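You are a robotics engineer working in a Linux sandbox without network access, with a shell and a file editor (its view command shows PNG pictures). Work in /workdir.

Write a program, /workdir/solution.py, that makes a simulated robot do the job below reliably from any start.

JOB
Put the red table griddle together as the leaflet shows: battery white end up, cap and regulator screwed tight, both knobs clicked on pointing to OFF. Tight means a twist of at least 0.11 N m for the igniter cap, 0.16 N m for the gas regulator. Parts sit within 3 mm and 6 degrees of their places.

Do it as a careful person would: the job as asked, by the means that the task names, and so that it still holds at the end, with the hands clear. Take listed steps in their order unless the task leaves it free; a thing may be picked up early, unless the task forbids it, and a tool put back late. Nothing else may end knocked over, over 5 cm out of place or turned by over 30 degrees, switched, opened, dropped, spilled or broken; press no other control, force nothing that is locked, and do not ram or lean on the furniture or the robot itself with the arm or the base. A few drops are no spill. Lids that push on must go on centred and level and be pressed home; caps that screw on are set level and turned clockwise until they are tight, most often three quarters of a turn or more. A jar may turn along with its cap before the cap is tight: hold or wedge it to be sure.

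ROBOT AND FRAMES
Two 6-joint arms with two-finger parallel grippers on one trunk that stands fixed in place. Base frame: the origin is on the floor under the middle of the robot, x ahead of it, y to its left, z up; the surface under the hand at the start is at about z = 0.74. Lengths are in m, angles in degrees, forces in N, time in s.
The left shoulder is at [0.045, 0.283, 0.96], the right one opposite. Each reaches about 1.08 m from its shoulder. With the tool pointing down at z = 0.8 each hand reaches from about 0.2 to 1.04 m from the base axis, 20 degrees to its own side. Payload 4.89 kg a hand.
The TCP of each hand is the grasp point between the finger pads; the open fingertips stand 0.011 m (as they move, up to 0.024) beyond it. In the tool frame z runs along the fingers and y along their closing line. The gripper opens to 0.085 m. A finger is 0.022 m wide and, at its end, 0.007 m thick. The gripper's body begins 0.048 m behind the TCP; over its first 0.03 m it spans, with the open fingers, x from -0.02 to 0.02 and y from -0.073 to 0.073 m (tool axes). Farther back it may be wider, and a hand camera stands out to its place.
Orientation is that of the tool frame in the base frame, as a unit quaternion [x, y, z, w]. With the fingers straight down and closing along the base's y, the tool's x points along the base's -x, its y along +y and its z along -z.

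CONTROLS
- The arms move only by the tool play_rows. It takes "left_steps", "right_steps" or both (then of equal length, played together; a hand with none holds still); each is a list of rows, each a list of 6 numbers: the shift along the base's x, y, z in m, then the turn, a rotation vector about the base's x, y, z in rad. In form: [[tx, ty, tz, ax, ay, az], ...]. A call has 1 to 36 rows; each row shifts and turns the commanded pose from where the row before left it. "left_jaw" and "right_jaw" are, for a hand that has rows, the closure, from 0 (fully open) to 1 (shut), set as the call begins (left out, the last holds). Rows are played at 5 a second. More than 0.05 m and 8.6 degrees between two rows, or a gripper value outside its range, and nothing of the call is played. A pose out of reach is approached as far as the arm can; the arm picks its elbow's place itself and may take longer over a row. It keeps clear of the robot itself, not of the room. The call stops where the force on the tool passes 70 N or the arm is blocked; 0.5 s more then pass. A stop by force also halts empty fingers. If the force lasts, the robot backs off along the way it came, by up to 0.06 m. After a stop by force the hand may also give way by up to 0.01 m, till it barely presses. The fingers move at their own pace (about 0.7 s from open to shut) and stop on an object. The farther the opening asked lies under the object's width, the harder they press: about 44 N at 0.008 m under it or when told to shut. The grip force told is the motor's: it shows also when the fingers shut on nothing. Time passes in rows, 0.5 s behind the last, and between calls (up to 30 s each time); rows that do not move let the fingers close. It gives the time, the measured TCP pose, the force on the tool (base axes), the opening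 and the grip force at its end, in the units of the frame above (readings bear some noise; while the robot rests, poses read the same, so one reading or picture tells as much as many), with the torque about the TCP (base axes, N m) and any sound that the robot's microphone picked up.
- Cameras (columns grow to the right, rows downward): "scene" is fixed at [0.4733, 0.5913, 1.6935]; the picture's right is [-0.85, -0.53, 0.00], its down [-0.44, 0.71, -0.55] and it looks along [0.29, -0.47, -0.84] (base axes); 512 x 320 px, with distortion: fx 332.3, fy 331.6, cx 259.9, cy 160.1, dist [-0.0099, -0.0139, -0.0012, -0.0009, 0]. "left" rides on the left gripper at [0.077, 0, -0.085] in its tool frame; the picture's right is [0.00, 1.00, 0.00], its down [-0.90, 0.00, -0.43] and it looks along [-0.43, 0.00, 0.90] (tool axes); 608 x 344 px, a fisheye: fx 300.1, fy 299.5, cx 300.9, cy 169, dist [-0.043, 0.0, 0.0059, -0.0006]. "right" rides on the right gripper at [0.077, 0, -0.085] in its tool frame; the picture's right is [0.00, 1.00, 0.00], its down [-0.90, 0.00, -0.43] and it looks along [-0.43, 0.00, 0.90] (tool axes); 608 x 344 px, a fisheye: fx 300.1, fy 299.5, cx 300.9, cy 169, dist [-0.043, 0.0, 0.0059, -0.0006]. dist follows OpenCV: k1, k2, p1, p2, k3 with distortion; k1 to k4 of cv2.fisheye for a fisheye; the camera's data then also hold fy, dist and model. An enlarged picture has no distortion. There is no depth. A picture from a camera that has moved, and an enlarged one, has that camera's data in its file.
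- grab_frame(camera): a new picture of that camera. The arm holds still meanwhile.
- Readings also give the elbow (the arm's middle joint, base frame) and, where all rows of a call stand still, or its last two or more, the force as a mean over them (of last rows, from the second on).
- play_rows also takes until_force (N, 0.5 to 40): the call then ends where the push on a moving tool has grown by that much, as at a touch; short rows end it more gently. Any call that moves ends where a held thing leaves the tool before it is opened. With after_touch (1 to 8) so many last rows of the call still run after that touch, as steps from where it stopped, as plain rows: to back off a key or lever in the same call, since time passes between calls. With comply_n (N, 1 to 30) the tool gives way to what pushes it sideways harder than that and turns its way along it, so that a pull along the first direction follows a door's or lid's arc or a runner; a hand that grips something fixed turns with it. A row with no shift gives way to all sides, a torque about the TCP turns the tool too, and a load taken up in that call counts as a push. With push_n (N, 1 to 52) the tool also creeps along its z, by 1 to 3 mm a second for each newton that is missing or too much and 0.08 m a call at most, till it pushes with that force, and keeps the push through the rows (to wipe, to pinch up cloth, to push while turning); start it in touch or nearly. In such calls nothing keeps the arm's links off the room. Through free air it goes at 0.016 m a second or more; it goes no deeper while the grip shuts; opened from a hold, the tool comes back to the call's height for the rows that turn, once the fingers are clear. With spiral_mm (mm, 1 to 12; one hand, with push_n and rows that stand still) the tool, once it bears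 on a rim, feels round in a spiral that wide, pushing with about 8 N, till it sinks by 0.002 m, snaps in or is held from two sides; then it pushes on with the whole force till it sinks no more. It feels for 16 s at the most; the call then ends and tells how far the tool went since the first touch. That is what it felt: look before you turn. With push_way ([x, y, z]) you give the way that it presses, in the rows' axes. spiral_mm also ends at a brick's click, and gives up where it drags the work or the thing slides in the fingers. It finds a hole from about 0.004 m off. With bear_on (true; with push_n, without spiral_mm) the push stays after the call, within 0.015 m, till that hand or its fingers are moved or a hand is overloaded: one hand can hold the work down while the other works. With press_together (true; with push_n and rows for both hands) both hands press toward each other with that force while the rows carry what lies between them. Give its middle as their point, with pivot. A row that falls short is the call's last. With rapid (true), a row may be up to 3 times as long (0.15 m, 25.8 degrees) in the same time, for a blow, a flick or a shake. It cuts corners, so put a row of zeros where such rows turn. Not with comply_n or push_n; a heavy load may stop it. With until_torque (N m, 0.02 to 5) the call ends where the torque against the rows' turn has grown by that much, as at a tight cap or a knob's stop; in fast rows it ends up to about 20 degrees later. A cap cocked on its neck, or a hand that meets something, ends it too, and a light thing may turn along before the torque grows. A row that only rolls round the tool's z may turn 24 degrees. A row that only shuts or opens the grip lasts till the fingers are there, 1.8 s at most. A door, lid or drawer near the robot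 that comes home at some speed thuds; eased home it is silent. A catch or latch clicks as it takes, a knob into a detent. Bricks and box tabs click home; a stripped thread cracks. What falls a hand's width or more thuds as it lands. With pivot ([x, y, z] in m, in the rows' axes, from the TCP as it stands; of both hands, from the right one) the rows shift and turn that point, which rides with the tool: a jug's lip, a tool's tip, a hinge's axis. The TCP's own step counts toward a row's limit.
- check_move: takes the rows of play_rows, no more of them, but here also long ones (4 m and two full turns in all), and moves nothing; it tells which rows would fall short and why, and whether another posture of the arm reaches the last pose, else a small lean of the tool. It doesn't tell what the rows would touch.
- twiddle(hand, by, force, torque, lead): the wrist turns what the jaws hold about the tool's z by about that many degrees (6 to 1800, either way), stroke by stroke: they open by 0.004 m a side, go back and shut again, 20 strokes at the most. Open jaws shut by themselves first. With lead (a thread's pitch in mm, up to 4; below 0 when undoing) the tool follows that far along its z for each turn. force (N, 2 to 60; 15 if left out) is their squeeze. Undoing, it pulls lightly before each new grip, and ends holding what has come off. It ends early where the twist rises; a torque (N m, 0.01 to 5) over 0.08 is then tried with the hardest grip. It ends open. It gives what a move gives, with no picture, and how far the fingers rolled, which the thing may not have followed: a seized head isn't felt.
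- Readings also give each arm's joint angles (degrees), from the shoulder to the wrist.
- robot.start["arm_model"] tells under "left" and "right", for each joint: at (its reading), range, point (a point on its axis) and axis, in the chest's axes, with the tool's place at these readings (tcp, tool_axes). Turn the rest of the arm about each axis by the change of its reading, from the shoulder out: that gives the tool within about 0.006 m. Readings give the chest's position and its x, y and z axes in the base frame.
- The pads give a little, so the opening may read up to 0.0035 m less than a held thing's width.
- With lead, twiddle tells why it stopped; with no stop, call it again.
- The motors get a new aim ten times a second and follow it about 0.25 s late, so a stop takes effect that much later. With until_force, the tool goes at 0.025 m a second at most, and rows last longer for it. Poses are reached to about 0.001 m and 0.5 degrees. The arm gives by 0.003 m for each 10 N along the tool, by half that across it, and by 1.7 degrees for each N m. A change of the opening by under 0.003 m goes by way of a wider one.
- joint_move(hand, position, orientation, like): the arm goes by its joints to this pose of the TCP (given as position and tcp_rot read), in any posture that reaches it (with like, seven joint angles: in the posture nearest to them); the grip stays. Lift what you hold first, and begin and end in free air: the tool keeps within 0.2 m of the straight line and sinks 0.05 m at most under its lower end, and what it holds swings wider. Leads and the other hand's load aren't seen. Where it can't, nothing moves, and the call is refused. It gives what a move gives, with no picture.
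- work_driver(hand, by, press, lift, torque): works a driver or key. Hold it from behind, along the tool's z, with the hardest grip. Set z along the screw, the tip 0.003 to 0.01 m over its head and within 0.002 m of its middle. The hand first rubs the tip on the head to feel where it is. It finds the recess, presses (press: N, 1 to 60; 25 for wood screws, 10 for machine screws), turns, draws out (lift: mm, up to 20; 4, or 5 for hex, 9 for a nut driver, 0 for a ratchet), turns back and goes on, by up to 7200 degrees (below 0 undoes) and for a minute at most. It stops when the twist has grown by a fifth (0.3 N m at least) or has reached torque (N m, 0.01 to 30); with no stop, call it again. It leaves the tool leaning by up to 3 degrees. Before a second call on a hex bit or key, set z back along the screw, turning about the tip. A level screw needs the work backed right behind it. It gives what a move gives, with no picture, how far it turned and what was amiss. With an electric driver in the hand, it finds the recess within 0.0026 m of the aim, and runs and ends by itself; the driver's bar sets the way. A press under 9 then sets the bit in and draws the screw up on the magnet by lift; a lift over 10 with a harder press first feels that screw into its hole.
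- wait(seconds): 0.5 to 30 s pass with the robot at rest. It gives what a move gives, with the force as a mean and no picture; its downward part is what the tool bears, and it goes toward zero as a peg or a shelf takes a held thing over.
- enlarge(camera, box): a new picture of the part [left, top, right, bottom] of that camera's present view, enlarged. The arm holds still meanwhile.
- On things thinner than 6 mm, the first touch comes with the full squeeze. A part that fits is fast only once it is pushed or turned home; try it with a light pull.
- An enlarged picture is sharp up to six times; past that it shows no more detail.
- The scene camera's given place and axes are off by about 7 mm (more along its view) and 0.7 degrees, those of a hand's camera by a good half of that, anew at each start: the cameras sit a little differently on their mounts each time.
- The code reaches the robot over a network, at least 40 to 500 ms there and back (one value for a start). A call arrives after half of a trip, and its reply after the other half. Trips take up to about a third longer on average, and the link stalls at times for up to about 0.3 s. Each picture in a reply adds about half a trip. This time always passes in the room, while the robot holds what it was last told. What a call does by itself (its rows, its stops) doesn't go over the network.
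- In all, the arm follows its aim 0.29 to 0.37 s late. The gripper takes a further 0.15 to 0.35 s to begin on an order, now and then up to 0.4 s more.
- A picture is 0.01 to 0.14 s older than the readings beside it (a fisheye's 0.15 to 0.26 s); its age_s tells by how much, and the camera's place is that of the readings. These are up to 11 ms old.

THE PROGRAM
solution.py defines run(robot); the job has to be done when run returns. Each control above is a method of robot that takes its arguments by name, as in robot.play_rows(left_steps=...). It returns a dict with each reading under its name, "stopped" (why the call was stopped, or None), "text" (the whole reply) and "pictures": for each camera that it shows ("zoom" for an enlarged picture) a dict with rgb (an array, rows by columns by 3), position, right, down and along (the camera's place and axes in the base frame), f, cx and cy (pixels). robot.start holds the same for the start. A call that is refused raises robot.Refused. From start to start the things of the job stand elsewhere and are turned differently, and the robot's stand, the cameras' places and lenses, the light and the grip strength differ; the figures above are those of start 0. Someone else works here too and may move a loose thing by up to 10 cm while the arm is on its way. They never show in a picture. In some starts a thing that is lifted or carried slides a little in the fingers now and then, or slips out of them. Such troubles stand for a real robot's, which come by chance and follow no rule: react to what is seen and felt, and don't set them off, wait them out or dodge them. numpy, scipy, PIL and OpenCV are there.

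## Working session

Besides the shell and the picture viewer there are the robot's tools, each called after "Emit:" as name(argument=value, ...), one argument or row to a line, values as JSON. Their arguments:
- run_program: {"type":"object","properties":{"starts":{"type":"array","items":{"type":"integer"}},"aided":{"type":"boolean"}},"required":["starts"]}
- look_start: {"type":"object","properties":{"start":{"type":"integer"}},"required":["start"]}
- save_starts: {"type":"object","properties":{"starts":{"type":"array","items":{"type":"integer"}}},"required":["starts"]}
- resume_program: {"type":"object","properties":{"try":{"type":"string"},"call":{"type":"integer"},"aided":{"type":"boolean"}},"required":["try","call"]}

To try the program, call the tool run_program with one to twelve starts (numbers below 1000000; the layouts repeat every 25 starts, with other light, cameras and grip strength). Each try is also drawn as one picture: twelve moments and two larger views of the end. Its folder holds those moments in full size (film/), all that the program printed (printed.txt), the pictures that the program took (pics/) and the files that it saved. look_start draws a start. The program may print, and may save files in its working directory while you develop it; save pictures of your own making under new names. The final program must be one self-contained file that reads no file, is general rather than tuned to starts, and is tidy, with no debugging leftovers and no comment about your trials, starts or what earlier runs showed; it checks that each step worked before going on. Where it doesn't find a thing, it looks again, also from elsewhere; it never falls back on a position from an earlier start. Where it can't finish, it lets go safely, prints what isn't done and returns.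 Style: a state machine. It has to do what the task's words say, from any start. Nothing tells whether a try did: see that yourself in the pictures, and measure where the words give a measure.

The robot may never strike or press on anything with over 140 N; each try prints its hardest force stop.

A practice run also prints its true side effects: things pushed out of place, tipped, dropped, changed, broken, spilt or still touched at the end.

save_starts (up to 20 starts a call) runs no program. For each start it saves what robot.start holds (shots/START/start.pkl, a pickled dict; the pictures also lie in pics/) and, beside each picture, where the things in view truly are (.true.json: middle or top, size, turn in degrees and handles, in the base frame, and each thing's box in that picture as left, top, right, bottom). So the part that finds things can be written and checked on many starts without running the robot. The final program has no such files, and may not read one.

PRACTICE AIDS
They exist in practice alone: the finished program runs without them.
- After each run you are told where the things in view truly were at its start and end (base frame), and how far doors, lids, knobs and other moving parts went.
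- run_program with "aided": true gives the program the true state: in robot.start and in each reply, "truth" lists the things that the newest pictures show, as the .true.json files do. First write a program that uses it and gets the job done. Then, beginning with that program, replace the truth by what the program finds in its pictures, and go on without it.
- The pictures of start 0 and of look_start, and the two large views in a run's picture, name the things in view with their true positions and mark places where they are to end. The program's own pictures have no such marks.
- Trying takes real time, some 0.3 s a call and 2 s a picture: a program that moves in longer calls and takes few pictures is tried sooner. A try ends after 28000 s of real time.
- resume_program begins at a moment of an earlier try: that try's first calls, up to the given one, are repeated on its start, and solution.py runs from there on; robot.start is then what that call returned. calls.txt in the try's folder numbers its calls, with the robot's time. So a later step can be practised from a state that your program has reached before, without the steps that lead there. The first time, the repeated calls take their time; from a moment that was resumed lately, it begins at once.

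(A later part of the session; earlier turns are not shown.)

```bash
cd /workdir/dev; sed -n 1,330p src/g_job.py
```

```text
# ---------------------------------------------------------------- the job

# Where the hands look from, as (side, x, y, heading): the first round always, the others while something is missing.
SURVEY_ROUNDS = [
    [('right', 840, -240, 0), ('right', 700, -220, 0), ('left', 840, 400, 0), ('left', 700, 420, 0), ('left', 720, 100, 0)],
    [('left', 850, 100, 0), ('left', 800, 280, 70), ('left', 800, 500, -70),
     ('right', 800, -100, -70), ('right', 820, -280, 70), ('right', 720, 20, 0)],
    [('right', 680, -300, -90), ('right', 680, -60, 90), ('left', 680, 180, -90), ('left', 680, 580, 90),
     ('left', 880, 580, 0)]]

State = enum.Enum('State', 'CALIBRATE SURVEY CHOOSE OVERVIEW APPROACH GRASP JOIN SLIDE CARRY AIM HAND_OVER SEAT '
                           'CLICK RETRY RELEASE SCREW UNSCREW CHECK INSPECT RECOVER LOOK_AROUND PARK DONE')


class Job:
    """The state machine. Each state is a method that returns the next state or raises Trouble."""

    def __init__(self, robot):
        self.robot, self.world, self.sounds = robot, World(), []
        self.hands = {side: Hand(robot, side, self.sounds) for side in ('left', 'right')}
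        self.hand = self.hands['right']
        self.helper = None      # the other hand, while it holds the part too
        self.part = None        # what is to be gripped
        self.sled = None        # what is to be slid along the table by that grip, if anything
        self.way = None         # how far that is to slide
        self.plan = None
        self.taken_from = None  # where the part lay
        self.focus = None       # where to look first after a trouble
        self.gazed = None       # the place that was looked at closely since anything was last moved
        self.looks = self.tries = self.troubles = 0

    def run(self, state=State.CALIBRATE):
        while state is not State.DONE:
            try:
                state = getattr(self, state.name.lower())()
            except Exception as trouble:    # whatever it was, the hands let go safely and look anew
                print(f'{state.name}: {trouble}')
                self.troubles += 1
                state = State.DONE if state is State.PARK else State.PARK if self.troubles > 20 else State.RECOVER
        left = [part.kind.name for part in self.world.parts if not part.done]
        print('Not done: ' + ', '.join(left) if left else 'The griddle is put together.')

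    # ---- moving about

    def use(self, hand):
        """Clears the other hand away."""
        if hand is not self.hand:
            self.travel(self.hand.home)
            self.hand = hand

    def travel(self, target, opening=None):
        """Takes the hand, with what it holds, over all that is in the way."""
        hand, held = self.hand, self.world.riders(self.hand)
        start = hand.pose
        points = np.vstack([hand_shape(round(width)).hull for width in (hand.opening, opening or hand.opening)]
                           + [moved(part.local, part.shape.hull) for part in held])
        points = np.vstack([points @ between(start, target, share)[:3, :3].T for share in (0, 0.33, 0.67, 1)])
        hang = -points[:, 2].min()
        radius = norm(points[points[:, 2] < 55 - hang, :2], axis=1).max()
        top = self.world.top_along(start[:3, 3], target[:3, 3], radius + 15, *held)
        height = hang + (top + 12 if held else max(top + 20, TABLE_TOP + 80))
        path = [hand.drawn_in(raised(pose, height - pose[2, 3])) for pose in (start, target) if pose[2, 3] < height - 3]
        if not held or target[2, 3] >= height - 3:
            path.append(target)
        hand.go(*path, step=25 if held else 45, opening=opening)

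    def back_off(self):
        """Opens the fingers a little and rises clear of the table's things."""
        hand = self.hand
        hand.set_jaws(hand.opening + 10)
        hand.go(hand.drawn_in(withdrawn(hand.pose, max(25, TABLE_TOP + 130 - hand.pose[2, 3]))), step=15)

    def dismiss(self):
        """The helping hand, if there is one, lets go and clears away."""
        if self.helper:
            hand, self.hand, self.helper = self.hand, self.helper, None
            hand.partner = self.hand.partner = None
            try:
                self.back_off()
                self.travel(self.hand.home)
            finally:
                self.hand = hand

    def feel_hold(self):
        if not self.hand.holds(self.plan.pick.hold.width):
            raise Trouble(f'the {self.part.kind.name} is not in the fingers as it should be')

    # ---- finding things

    def calibrate(self):
        for hand in self.hands.values():
            hand.set_jaws(51)
            for offset in (0, 60, 120):
                mount = camera_mount(hand.picture(NEAR_BOX), hand.opening)
                if mount is not None:
                    hand.mount = mount
                    break
                hand.go(shift(80 + offset, -160 * hand.sign) @ hand.home)
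            else:
                print(f'The {hand.side} camera does not make out its fingers.')
                return State.PARK
        return State.SURVEY

    def survey(self):
        """Finds everything that lies on the table."""
        world, views = self.world, {side: [] for side in self.hands}
        for viewpoints, least in zip(SURVEY_ROUNDS, (0.76, 0.7, LIKELY)):
            for side, x, y, yaw in viewpoints:
                self.use(self.hands[side])
                self.travel(shift(x, y, TABLE_TOP + 270) @ turn(z=yaw) @ DOWN, 85)
                views[side].append(self.hand.look())
                world.add_table(views[side][-1])
            missing = world.review(views.values(), least)
            if not missing:
                if not world.surveyed:
                    world.note_clutter(views['left'] + views['right'])
                return State.CHOOSE
        print('Not found: ' + ', '.join(thing.kind.name for thing in missing))
        return State.PARK

    def gaze_at(self, point):
        """Views of a place on the table from up to three sides."""
        self.gazed = point = np.r_[point[:2], TABLE_TOP]
        yaws = np.array([100, 0, -100]) * (1 if heading(self.hand.pose) > 0 else -1) + (0, 25, -25)[self.troubles % 3]
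        poses = {hand: [pose for yaw in yaws if (pose := hand.gaze(point, yaw)) is not None]
                 for hand in self.hands.values()}
        self.use(max(poses, key=lambda hand: (len(poses[hand]), hand.sign * (point[1] - 40) + 200 * (hand is self.hand))))
        views = []
        for pose in poses[self.hand]:
            self.travel(pose, 85)
            views.append(self.hand.look())
        return views

    def look_around(self):
        """Looks closely where something has gone wrong."""
        views = self.gaze_at(self.focus)
        return State.CHOOSE if views and not self.world.review([views], 0.7) else State.SURVEY

    def refind(self, thing, views):
        """Measures a thing anew, after the one that it rides on."""
        base = thing.base
        if base:
            self.refind(base, views)
        merit, pose = self.world.confirm(thing, views, RIDING if base else RESTING)
        if not credible(merit, pose, thing.pose):
            self.focus = thing.centre
            if base:
                thing.put(None)
            raise Trouble(f'the {thing.kind.name} is not where it was')
        pose = pointed(thing.kind, pose, views)
        if base is None:
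            self.world.place(thing, pose)
        elif not thing.kind.sheet:      # a sheet that leans in its slot is set upright by the pads
            thing.put(pose, base)

    # ---- deciding

    def pull_needed(self, sled, parts, place):
        """How far a thing has to come along its own axis till the parts' places on it are handy."""
        hands = [self.hands['left' if part.pose[1, 3] > 40 else 'right'] for part in parts]
        for pull in range(0, 130, 5):
            if all(handy(hand, part.kind, sled.pose @ shift(-pull) @ place(part)) for hand, part in zip(hands, parts)):
                return pull and pull + 5
        return 0

    def free_slide(self, sled, way):
        """As much of the way as a thing can slide without meeting another or the table's edge."""
        free, least = np.zeros(3), min(3, self.world.room(sled, sled.pose) - 0.5)
        for share in np.linspace(0, 1, int(norm(way) / 8) + 2)[1:]:
            if self.world.room(sled, shift(*share * way) @ sled.pose) < least:
                break
            free = share * way
        return free

    def slides(self, todo):
        """The slides that are due before the next part, each as (what slides, what is gripped, the way)."""
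        body, block, guards = self.world.body, self.world.block, self.world.riders(self.world.block)
        pulls = [self.pull_needed(body, [part], lambda part: shift(10) @ part.seat) for part in todo]
        if pulls[0]:
            yield body, body, -(max(pulls) + 4) * body.pose[:3, 0]
        if todo[0] in guards:
            back = (block.home - block.pose)[:3, 3] * [1, 1, 0]
            if len(guards) == 1 and norm(back) > 25:
                yield block, guards[0], back
            elif len(guards) > 1:
                yield block, guards[-1], -self.pull_needed(block, guards[:1], attrgetter('local')) * block.pose[:3, 0]

    def choose(self):
        """Takes the next part, or first slides the body or the guard block to where the arms reach it."""
        world = self.world
        for part in world.parts:
            if part.kind.clicks and 'pop' in self.sounds:
                part.done = False
        self.sounds.clear()
        todo = [part for part in world.parts if not part.done]
        if not todo or todo[0].attempts >= 14:
            return State.PARK
        part = todo[0]
        part.attempts += 1
        world.sort_twins(part)
        self.part, self.sled, self.looks, self.tries = part, None, 0, 0
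        if part.base is world.body and part.kind.lead:
            return State.SCREW
        if not part.kind.clicks and not part.kind.lead and world.sits(part, part.pose):
            part.put(world.seat(part), world.body)
            return State.INSPECT
        if part.base is None and part.fallen and (self.gazed is None or norm((part.centre - self.gazed)[:2]) > 50):
            self.focus = part.centre
            return State.LOOK_AROUND
        for sled, handle, whole in self.slides(todo) if part.attempts < 5 else ():
            for way in np.outer((1, 0.75, 0.5), self.free_slide(sled, whole)):
                if norm(way) > 6 and self.slide_plan(handle, way):
                    self.part, self.sled, self.way = handle, sled, way
                    return State.APPROACH
        return State.OVERVIEW if part.kind.heavy else State.APPROACH

    def body_views(self, ahead):
        """The left hand's views from high over the body, so far ahead of its middle."""
        self.use(self.hands['left'])
        views = []
        for y in (-70, 70):
            self.travel(self.hand.drawn_in(self.world.body.pose @ shift(ahead, y, 240) @ DOWN), 85)
            views.append(self.hand.look())
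        return views

    def overview(self):
        """Before the plate covers them, measures the body and looks whether the parts that lie loose in it are there."""
        world, views = self.world, self.body_views(0)
        self.refind(world.body, views)
        for part in world.riders(world.body):
            if not part.kind.clicks and not part.kind.lead and world.shows(views, part, part.pose):
                merit, pose = world.confirm(part, views, RIDING)
                part.done = merit > LIKELY and world.sits(part, pose)
        return State.APPROACH if all(part.done for part in world.parts[:-1]) else State.CHOOSE

    # ---- taking a part

    def planner(self, part, lift=True):
        return Planner(self.world, list(self.hands.values()), part, part.pose, lift)

    def slide_plan(self, handle, way):
        goals = shift(*way) @ handle.pose @ np.array(handle.kind.same)
        return self.planner(handle, lift=False).move(Purpose.SLIDE, lambda hold: goals, handle.kind.lean)

    def make_room(self):
        """Chooses the shortest slide of the plate or the body after which there is a way to take the part."""
        world, part = self.world, self.part
        sleds = [sled for sled in (world.plate, world.body) if sled.base is None and not sled.fallen
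                 and (sled is part or clearance(sled.shape, sled.pose, part.shape, part.pose, 60) < 60)]
        for length, sled, yaw in itertools.product((25, 50, 90), sleds, range(0, 360, 45)):
            way = moved(turn(z=yaw), (length, 0, 0))
            if norm(self.free_slide(sled, way) - way) < 1 and self.slide_plan(sled, way):
                world.push(sled, way)
                helps = self.planner(part).any_way()
                world.push(sled, -way)
                if helps:
                    self.part, self.sled, self.way, self.looks = sled, sled, way, 0
                    return True
        return False

    def hover(self):
        tool = self.plan.pick.tool
        return withdrawn(tool, max(self.part.points()[:, 2].max() + 35, TABLE_TOP + 80) + 26 - tool[2, 3])

    def look_from_above(self, *heights):
        views = []
        for height in heights:
            self.travel(self.hand.drawn_in(raised(self.hover(), height)), 60)
            views.append(self.hand.look())
        self.looks += 1
        self.refind(self.part, views)

    def approach(self):
        """Hovers over the part and looks at it, until the plan made from that look starts right there."""
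        part, self.focus = self.part, self.part.centre
        self.plan = self.slide_plan(part, self.way) if self.sled else self.planner(part).any_way()
        if self.plan is None and not self.sled and self.make_room():
            return State.APPROACH
        if self.plan is None or self.looks > 4:
            raise Trouble(f'no way to take the {part.kind.name}')
        self.use(self.plan.pick.hand)
        hover, here = self.hover(), self.hand.pose
        if self.looks and norm((hover - here)[:3, 3]) < 30 and norm(rotvec(hover @ inv(here))) < 35:
            return State.GRASP
        self.look_from_above(0)
        return State.APPROACH

    def grasp(self):
        """Comes down round the part, makes sure that it is still there, and shuts the fingers."""
        hand, part, pick = self.hand, self.part, self.plan.pick
        tool = withdrawn(pick.tool, 3 * pick.hold.flat)
        hand.go(hand.drawn_in(withdrawn(tool, hand.pose[2, 3] - tool[2, 3])), opening=pick.hold.width + pick.spare)
        if not hand.move(tool, step=5, until_force=6) and hand.pose[2, 3] > tool[2, 3] + 3:
            raise Trouble(f'the fingers met something on their way to the {part.kind.name}')
        merit, pose = self.world.confirm(part, [hand.look()], RIDING if part.base else RESTING)
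        unseen = merit < (FAINT / 2 if self.sled else FAINT) and part.attempts < 4
        if unseen or merit > LIKELY and norm((pose - part.pose)[:2, 3]) > 7:
            raise Trouble(f'the {part.kind.name} is not between the fingers')
        hand.settle(tool, 1.3)
        if pick.hold.flat:
            hand.move(tool @ shift(z=12), step=2, until_force=3)
        hand.set_jaws(0)
        self.feel_hold()
        if self.sled:
            return State.SLIDE
        if self.plan.purpose is Purpose.BRACE:
            return State.JOIN
        self.take(hand, pick)
        hand.pair(self.helper)
        self.taken_from, self.gazed = pick.pose if part.shape.lowest(pick.pose) < TABLE_TOP + 10 else None, None
        return State.CARRY

    def join(self):
        """While one hand keeps its hold, the other comes over the part's far side."""
        self.helper, self.plan = self.hand, self.plan.then
        self.hand = self.plan.pick.hand
        self.look_from_above(110, 0)
        self.plan.pick.pose = self.part.pose
        return State.GRASP

    def take(self, hand, stance):
        """Notes the part as held. The pads have centred it and, unless the other hand has it too, turned it to their faces."""
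        off = inv(hand.pose) @ stance.tool
        if self.helper:
            self.part.put(shift(*-off[1, 3] * hand.pose[:3, 1]) @ stance.pose, hand)
        else:
            self.part.put(hand.pose @ shift(off[0, 3], 0, off[2, 3]) @ inv(stance.hold.tool), hand)
```

```bash
cd /workdir/dev; sed -n 331,600p src/g_job.py; cat src/b_shapes.py
```

```text
    def slide(self):
        hand, sled, start = self.hand, self.sled, self.hand.pose
        hand.move(shift(*self.way) @ start, step=5, until_force=35)
        self.world.push(sled, (hand.pose - start)[:2, 3])
        self.let_go()
        self.refind(sled, [hand.look()])
        return State.CHOOSE

    # ---- putting it in its place

    def goal_tool(self):
        """The tool's pose with the part at its goal."""
        goal = self.plan.put.pose
        if self.plan.purpose is Purpose.SEAT:
            seats = self.world.seat(self.part) @ np.array(self.part.kind.same)
            goal = seats[norm(seats - goal, axis=1)[:, :3].sum(1).argmin()]
        return goal @ inv(self.part.local)

    def carry(self):
        over = {Purpose.SEAT: self.part.kind.entry + 15, Purpose.STAGE: 15, Purpose.PASS: 0}
        self.travel(raised(self.goal_tool(), over[self.plan.purpose]))
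        self.feel_hold()
        return State.AIM

    def aim(self):
        """Measures how the part sits in the fingers and, in the same picture, where its seat is."""
        hand, part, world, views = self.hand, self.part, self.world, [self.hand.look()]
        if self.helper:     # the plate hides its seat, so the pictures only correct the hands' readings
            self.helper.look()
            return State.SEAT
        if self.plan.purpose is Purpose.SEAT:
            self.refind(world.body, views)
        merit, pose = world.confirm_held(part, views)
        if merit < FAINT:
            raise Trouble(f'the {part.kind.name} is not made out in the fingers')
        part.put(pointed(part.kind, pose, views), hand)
        if self.plan.purpose is Purpose.PASS:
            return State.HAND_OVER
        tool = raised(self.goal_tool(), part.kind.rest * (self.plan.purpose is Purpose.SEAT))
        if world.gap(hand_shape(self.plan.put.hold.width), tool, part) < -2.5:
            raise Trouble(f'the {part.kind.name} has slid too far in the fingers')
        return State.SEAT

    def hand_over(self):
        """The other hand comes from its side and grips the part; only then does this one let go."""
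        giver, plan = self.hand, self.plan
        take = replace(plan.then.pick, pose=self.part.pose @ inv(plan.put.pose) @ plan.then.pick.pose)
        taker, ready = take.hand, take.tool @ shift(z=-80)
        taker.go(ready, opening=take.hold.width + take.spare)
        if taker.move(take.tool, step=5, until_force=5):
            taker.settle(take.tool, 1.3)
            taker.set_jaws(0)
        if not taker.holds(take.hold.width):
            taker.set_jaws(take.hold.width + take.spare)
            taker.go(ready, taker.home, step=25)
            giver.set_jaws(0)
            raise Trouble(f'the {taker.side} hand did not get hold of the {self.part.kind.name}')
        giver.set_jaws(plan.put.hold.width + plan.put.spare)
        self.take(taker, take)
        self.plan, self.taken_from = plan.then, None
        try:
            giver.go(giver.pose @ shift(z=-80), giver.home, step=25)
        finally:
            self.hand = taker
        return State.CARRY

    def seat(self):
        """Lowers the part onto its seat or the table; where it bears too high, it feels round for the way in."""
        hand, kind, goal = self.hand, self.part.kind, self.goal_tool()
        seating = self.plan.purpose is Purpose.SEAT
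        entry, rest, slop = (kind.entry, kind.rest, kind.slop) if seating else (2, 0, 6)
        hand.go(raised(goal, max(hand.pose[2, 3] - goal[2, 3], entry + 4)), step=25)
        if hand.move(raised(goal, entry + 3), step=5, until_force=6):
            hand.settle(raised(goal, entry + 3), 0.45 if seating else 3)
            hand.move(raised(goal, rest - (0 if seating and kind is BATTERY else 3)), step=2, until_force=kind.touch)
            self.feel_hold()
            if seating and kind.spiral:
                hand.feel_round(kind.touch, kind.spiral, raised(goal, slop))
            elif seating and hand.height_over(goal) > rest + slop:
                hand.bear_down(8, spiral_mm=3)
        self.feel_hold()
        if hand.height_over(goal) > rest + slop and not self.clicked():
            return State.RETRY
        return State.CLICK if seating and kind.clicks else State.RELEASE

    def clicked(self):
        return self.sounds[-1:] == ['snap']

    def click(self):
        """Pushes a little harder each time, till the part is heard to click on; keeps pushing, as a pull loosens it."""
        for push in (8, 12, 16):
            if not self.clicked():
                self.hand.bear_down(push)
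        self.hand.move(raised(self.hand.pose, -2.5))
        return State.RELEASE if self.clicked() else State.RETRY

    def retry(self):
        """Lifts a part that has not gone home, to aim anew."""
        hand, kind = self.hand, self.part.kind
        hand.go(raised(hand.pose, max(10, self.goal_tool()[2, 3] + kind.entry + 15 - hand.pose[2, 3])), step=10)
        self.feel_hold()
        self.tries += 1
        if self.tries > 3:
            raise Trouble(f'the {kind.name} does not go home')
        return State.AIM

    def let_go(self):
        """Opens the fingers a little and rises to where the camera sees the part."""
        hand = self.hand
        hand.set_jaws(hand.opening + 10)
        clear = self.part.points()[:, 2].max() + 30 - hand.pose[2, 3]
        hand.go(withdrawn(hand.pose, max(clear, 10)), step=12)
        hand.go(raised(hand.pose, 28), opening=60)

    def release(self):
        part, world, self.focus = self.part, self.world, self.part.centre
        if self.plan.purpose is Purpose.STAGE:
            world.place(part, self.plan.put.pose)
            self.let_go()
            return State.CHOOSE
        part.put(world.seat(part), world.body)
        if part.kind.lead:
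            return State.SCREW
        self.dismiss()
        self.let_go()
        return State.CHECK

    def straddle(self):
        """Brings the open fingers upright round a part that sits on its thread; gives that stance."""
        part, hold = self.part, self.part.kind.plain_holds[0]
        poses = raised(part.pose, part.kind.rest) @ np.array(ROUND)
        options = [stance for hand in self.hands.values() for stance in stances(hand, hold, poses, lift=False)]
        if not options:
            raise Trouble(f'no hand reaches the {part.kind.name} from above')
        stance = min(options, key=lambda stance: (stance.hand is not self.hand,
                                                  abs(heading(stance.tool) - heading(self.plan.put.tool))))
        hand = stance.hand
        self.use(hand)
        if norm((stance.tool - hand.pose)[:3, 3]) > 25:
            self.travel(raised(stance.tool, 70), hold.width + 10)
        hand.set_jaws(hold.width + 10)
        hand.go(stance.tool, step=10)
        hand.settle(stance.tool, 0.7)
        return stance

    def screw(self):
        """Screws the part on till it is tight. One that binds early or never is not on its thread."""
        hand, part, kind = self.straddle().hand, self.part, self.part.kind
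        for _ in range(3):
            part.rolled += hand.screw(1080, torque=kind.twist, lead=kind.lead)
            tight = 'torque asked for' in hand.text
            if tight or part.rolled > 2500:
                break
        self.let_go()
        if tight and part.rolled > 540:
            return State.CHECK
        return State.UNSCREW

    def unscrew(self):
        """Takes the part off its thread, to set it anew."""
        part, stance = self.part, self.straddle()
        stance.hand.screw(-1800, lead=-part.kind.lead)
        part.rolled, self.taken_from = 0.0, None
        part.put(stance.pose)
        if not stance.hand.holds(stance.hold.width):
            raise Trouble(f'the {part.kind.name} does not come off its thread')
        stance.hand.set_jaws(0)
        self.take(stance.hand, replace(stance, pose=stance.hand.pose @ inv(stance.hold.tool)))
        return State.RETRY

    def measure(self, views, spread):
        """Where the part is seen near its seat, or None."""
        self.refind(self.world.body, views)
        merit, pose = self.world.confirm(self.part, views, spread)
        return pointed(self.part.kind, pose, views) if merit > LIKELY else None

    def accept(self, pose):
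        """Tells whether the part sits in its place. One that clicks on is done only if it was not heard to come loose."""
        part = self.part
        sits = pose is not None and self.world.sits(part, pose)
        part.done = sits and (self.clicked() or not part.kind.clicks)
        if sits and part.kind.clicks:
            self.sounds.clear()
        return sits

    def check(self):
        """Looks whether the part sits in its place; at a sheet, from the side."""
        hand, part = self.hand, self.part
        if part.kind.sheet:
            sides = [about(part.centre + 26 * UP, np.r_[0, 0, 0, lean * part.pose[:3, 1]]) @ hand.pose for lean in (-25, 25)]
            hand.go(hand.drawn_in(min(sides, key=lambda pose: norm(pose[:3, 3] - hand.shoulder))), opening=85)
        views = self.body_views(-70) if part.kind.heavy else [hand.look()]
        return State.CHOOSE if self.accept(self.measure(views, RIDING)) else State.INSPECT

    def inspect(self):
        """Looks at a doubtful part from three sides."""
        part, self.focus = self.part, self.part.centre
        pose = self.measure(self.gaze_at(part.centre), TUMBLED)
        if self.accept(pose):
            return State.CHOOSE
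        if part.kind.lead and pose is not None and misfit(part.kind, pose, part.pose)[0] < 12:
            return State.UNSCREW
        part.put(pose)
        if part.kind.clicks:
            self.sounds.clear()
        if pose is not None and self.world.possible(part, pose):
            return State.CHOOSE
        raise Trouble(f'the {part.kind.name} does not sit in its place')

    # ---- troubles and the end

    def resting_tool(self, part):
        """The tool's pose with the held part back where it was taken, or else on a free spot; None if there is none."""
        hand, shape = self.hand, hand_shape(round(self.hand.opening + 10))
        lowered = raised(part.pose, TABLE_TOP - min(part.shape.lowest(part.pose), shape.lowest(hand.pose)))
        spots = [shift(*spot - part.centre[:2]) @ lowered for spot in self.world.free_spots(part)]
        tools = (pose @ inv(part.local) for pose in [self.taken_from] + spots * (not part.kind.heavy) if pose is not None)
        return next((tool for tool in tools if hand.reaches(tool) and self.world.gap(shape, tool, part) > -2), None)

    def set_down(self):
        """Frees the hands; what they still hold is lowered till it bears."""
        for part in self.world.riders(self.hand):
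            self.focus, lost = part.centre, 'left the tool' in self.hand.stopped
            hands = sorted({self.hand, self.helper or self.hand}, key=attrgetter('opening'))
            if lost or hands[0].opening < 1:
                part.put(None)
                if self.helper:
                    self.helper, self.hand = hands
                    self.dismiss()
                    if self.hand.opening > 1:
                        self.hand.move(raised(self.hand.pose, TABLE_TOP + 45 - self.hand.pose[2, 3]), step=3, until_force=5)
                continue
            hand, tool = self.hand, self.resting_tool(part)
            if tool is not None and norm((tool - hand.pose)[:3, 3]) > 5 and self.troubles < 22:
                self.travel(raised(tool, 25))
            hand.move(raised(hand.pose, TABLE_TOP - 5 - part.shape.lowest(part.pose)), step=3, until_force=7)
            self.focus = part.centre
            part.put(part.pose)
        self.dismiss()
        self.back_off()

    def recover(self):
        self.set_down()
        return State.LOOK_AROUND if self.world.surveyed else State.SURVEY

    def park(self):
        self.set_down()
        self.travel(self.hand.home)
        return State.DONE


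def run(robot):
    Job(robot).run()


# ---------------------------------------------------------------- the things
# Each frame lies at the middle of the thing's foot. The body's x points to its back, its y to its left.

def body_shape():
    solids = [
        box((-90, 90), (-139.9, 139.9), (12, 69.6), RED, bores=[box((-87, 87), (-137, 137), (15, 69.6))]),
        box((-87, 87), (-137, 137), (14, 16.3)),
        box((-70, 70), (-110, 110), (0, 12), DARK),
        box((-169.4, -90), (-139.9, 139.9), (12, 46), RED),
        box((90, 101), (-59.6, 129.6), (30, 55.3), RED, bores=[box((93.5, 97.9), (-55.7, 125.7), (34, 55.3))]),
        box((90, 145.7), (-132.4, -71.8), (22, 37.6), bores=[box((94, 141.7), (-128.4, -75.8), (25, 37.6))]),
        rod((-133, 110), 9.9, (46, 58), DARK, bores=[rod((-133, 110), 7.4, (46, 58))]),
        rod((-133, -110), 11.4, (46, 49.8), BRASS, facets=6),
        rod((-133, -110), 4.85, (49.8, 61), BRASS, facets=16)]
    for side in (1, -1):
        solids += [
            box((-64.6, 64.6), (139.9 * side, 151 * side), (30, 55.3), RED,
                bores=[box((-60.7, 60.7), (143.5 * side, 147.9 * side), (34, 55.3))]),
            rod((-133, 43 * side), 19.3, (46, 48)),
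            rod((-133, 43 * side), 2.7, (48, 59.3), BRASS, facets=12)]
        for end, pin in ((-1, (4, 2.6)), (1, (2.2, 1.3))):
            post = (72 * end, 122 * side)
            solids += [
                rod(post, 9.1, (16, 82), bores=[rod(post, 4.8, (66, 82))]),
                box((60.8 * end, 83 * end), (46 * side, 74 * side), (16, 33.7)),
                rod((72 * end, 60 * side), pin, (33.7, 42.8), facets=12)]
    return Shape(solids, 3)


def guard_shape(length):
    return Shape([box((-1.5, 1.5), (-length / 2, length / 2), (0, 52), SHINY)])


def plate_shape():
    solids = [
        box((-89.8, 89.8), (-138, 138), (14.3, 17.7), DARK, creases=(True, False)),
        box((-89.8, -86.4), (-138, 138), (14.3, 23.3), DARK),
        box((86.4, 89.8), (-87.5, 138), (14.3, 37.8), DARK),
        box((86.4, 89.8), (-138, -117.5), (14.3, 37.8), DARK),
        box((89, 112), (-117.5, -87.5), (14.3, 17.7))]
    for side in (1, -1):
        solids.append(box((-89.8, 89.8), (134.6 * side, 138 * side), (14.3, 37.8), DARK))
        solids += [rod((72 * end, 122 * side), 4, (0, 14.3), DARK, facets=12) for end in (1, -1)]
    return Shape(solids, 3)


ALONG_X = shift(z=9) @ turn(y=90)
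BURNER_SHAPE = Shape([
    rod((0, 0), 9, (-36, 62), frame=ALONG_X),
    rod((0, 0), 9, (-62, -36), BRASS, frame=ALONG_X),
    box((-83, -61), (-12, 12), (0, 3), bores=[rod((-72, 0), 5, (0, 3))]),
    box((61, 83), (-12, 12), (0, 3), bores=[rod((72, 0), 3.5, (0, 3))])])
BATTERY_SHAPE = Shape([rod((0, 0), 7, (0, 35.5), BLUE), rod((0, 0), 7, (35.5, 48.5)), rod((0, 0), 2.6, (48.5, 50))])
HOLDER_SHAPE = Shape([box((-22, 22), (-22, 22), (0, 20), WOOD, bores=[rod((0, 0), 8.4, (6, 20))])])
CAP_SHAPE = Shape([
    rod((0, 0), 14, (-19.1, 0), ORANGE, frame=DOWN, creases=(False, True), bores=[rod((0, 0), 10.6, (-17, 0), frame=DOWN)]),
    rod((0, 0), 10.5, (15, 17), DARK, creases=(False, False)),
    rod((0, 0), (13.7, 13.2), (18.7, 20), ORANGE, creases=(False, False))])
REGULATOR_SHAPE = Shape([
    rod((0, 0), 11.5, (0, 17), BRASS),
    rod((0, 0), 18, (17, 35.3), creases=(True, False)),
    rod((0, 0), (17.6, 6), (35, 39.4), creases=(False, False)),
    rod((0, 0), 6, (39, 50), creases=(False, True))])
KNOB_SHAPE = Shape([
    rod((0, 0), 17.8, (0, 14), DARK, creases=(True, False)),
    rod((0, 0), (17.5, 15), (13.7, 20), DARK, creases=(False, False)),
    box((1, 15.5), (-2, 2), (19.5, 20.5), ORANGE)])
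CUP_SHAPE = Shape([tub((17.4, 20.6), (3.7, 5.4), (1.5, 39.3), SHINY,
                       bores=[tub((17.4, 20.6), (1, 2.65), (2.6, 39.3), creases=(False, True))])])
BLOCK_SHAPE = Shape([box((-55, 55), (-100, 100), (0, 20), WOOD, bores=[
    box((x - 2.3, x + 2.3), (-half, half), (6, 20)) for x, half in ((-40, 61), (0, 61), (40, 91))])], 3)


# ---------------------------------------------------------------- the hand

CAMERA = shift(77, 0, -85) @ turn(y=-25.5) @ turn(z=90)


def fingertip(opening):
    """How far the fingertips stand beyond the TCP."""
    return 24 - 57.15 + np.sqrt(57.15 ** 2 - (opening / 2 - 5.6) ** 2) + opening / 200


def pads_shape(opening):
    """The sharp edges of the two pads, as the hand's camera sees them."""
    end, facing, edges = fingertip(opening) - 3.87, np.array([1.0, 0, -1]), []
    top, low = end - 34, end - 3.5
    for side in (1, -1):
        face, inner, outer = (side * (opening / 2 + y) for y in (0.02, 1.53, 6.65))
        for a, b in (((11, inner, top), (11, inner, low)), ((11, outer, top), (11, outer, low)),
                     ((11, inner, top), (11, outer, top)), ((11, face, end), (11, outer, end)),
                     ((-10.8, face, top), (-10.8, face, low)), ((10, face, top), (-10, face, top)),
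                     ((-10.8, face, top), (-10.8, face + 3.5 * side, top))):
            edges.append((np.array(a), np.array(b), facing, facing, True))
    return Shape([], 0.5, edges)


@lru_cache(maxsize=32)
def hand_shape(opening, whole=True):
    """The room that the hand takes with its camera, or only what that camera sees of it."""
    tip, half, solids = fingertip(opening), opening / 2, []
    for side in (1, -1):
        links = (7, 61 + half / 6, tip - 92), (half + 2, half + 32, tip - 49), (half + 2, half + 14, tip - 38)
        rings = [box((-deep, deep), (side * inner, side * outer), (z, z)).low
                 for (inner, outer, z), deep in zip(links, [19.5] * 3 if whole else (19.5, 13.5, 11))]
        solids += [
            box((-11, 11), (side * half, side * (half + 7)), (tip - 38, tip)),
            box((-8, 8), (side * (half + 7), side * (half + 13)), (tip - 38, tip - 8)),
            Solid(rings[0], rings[1], DARK), Solid(rings[1], rings[2], DARK)]
    if whole:
        return Shape(solids + [rod((0, 0), 42, (-200, -64), facets=8), box((30, 100), (-22, 22), (-125, -78))], 4)
    return Shape(solids + [box((-20, 30), (-30, 30), (-100, -59.3), DARK)], 4)
```

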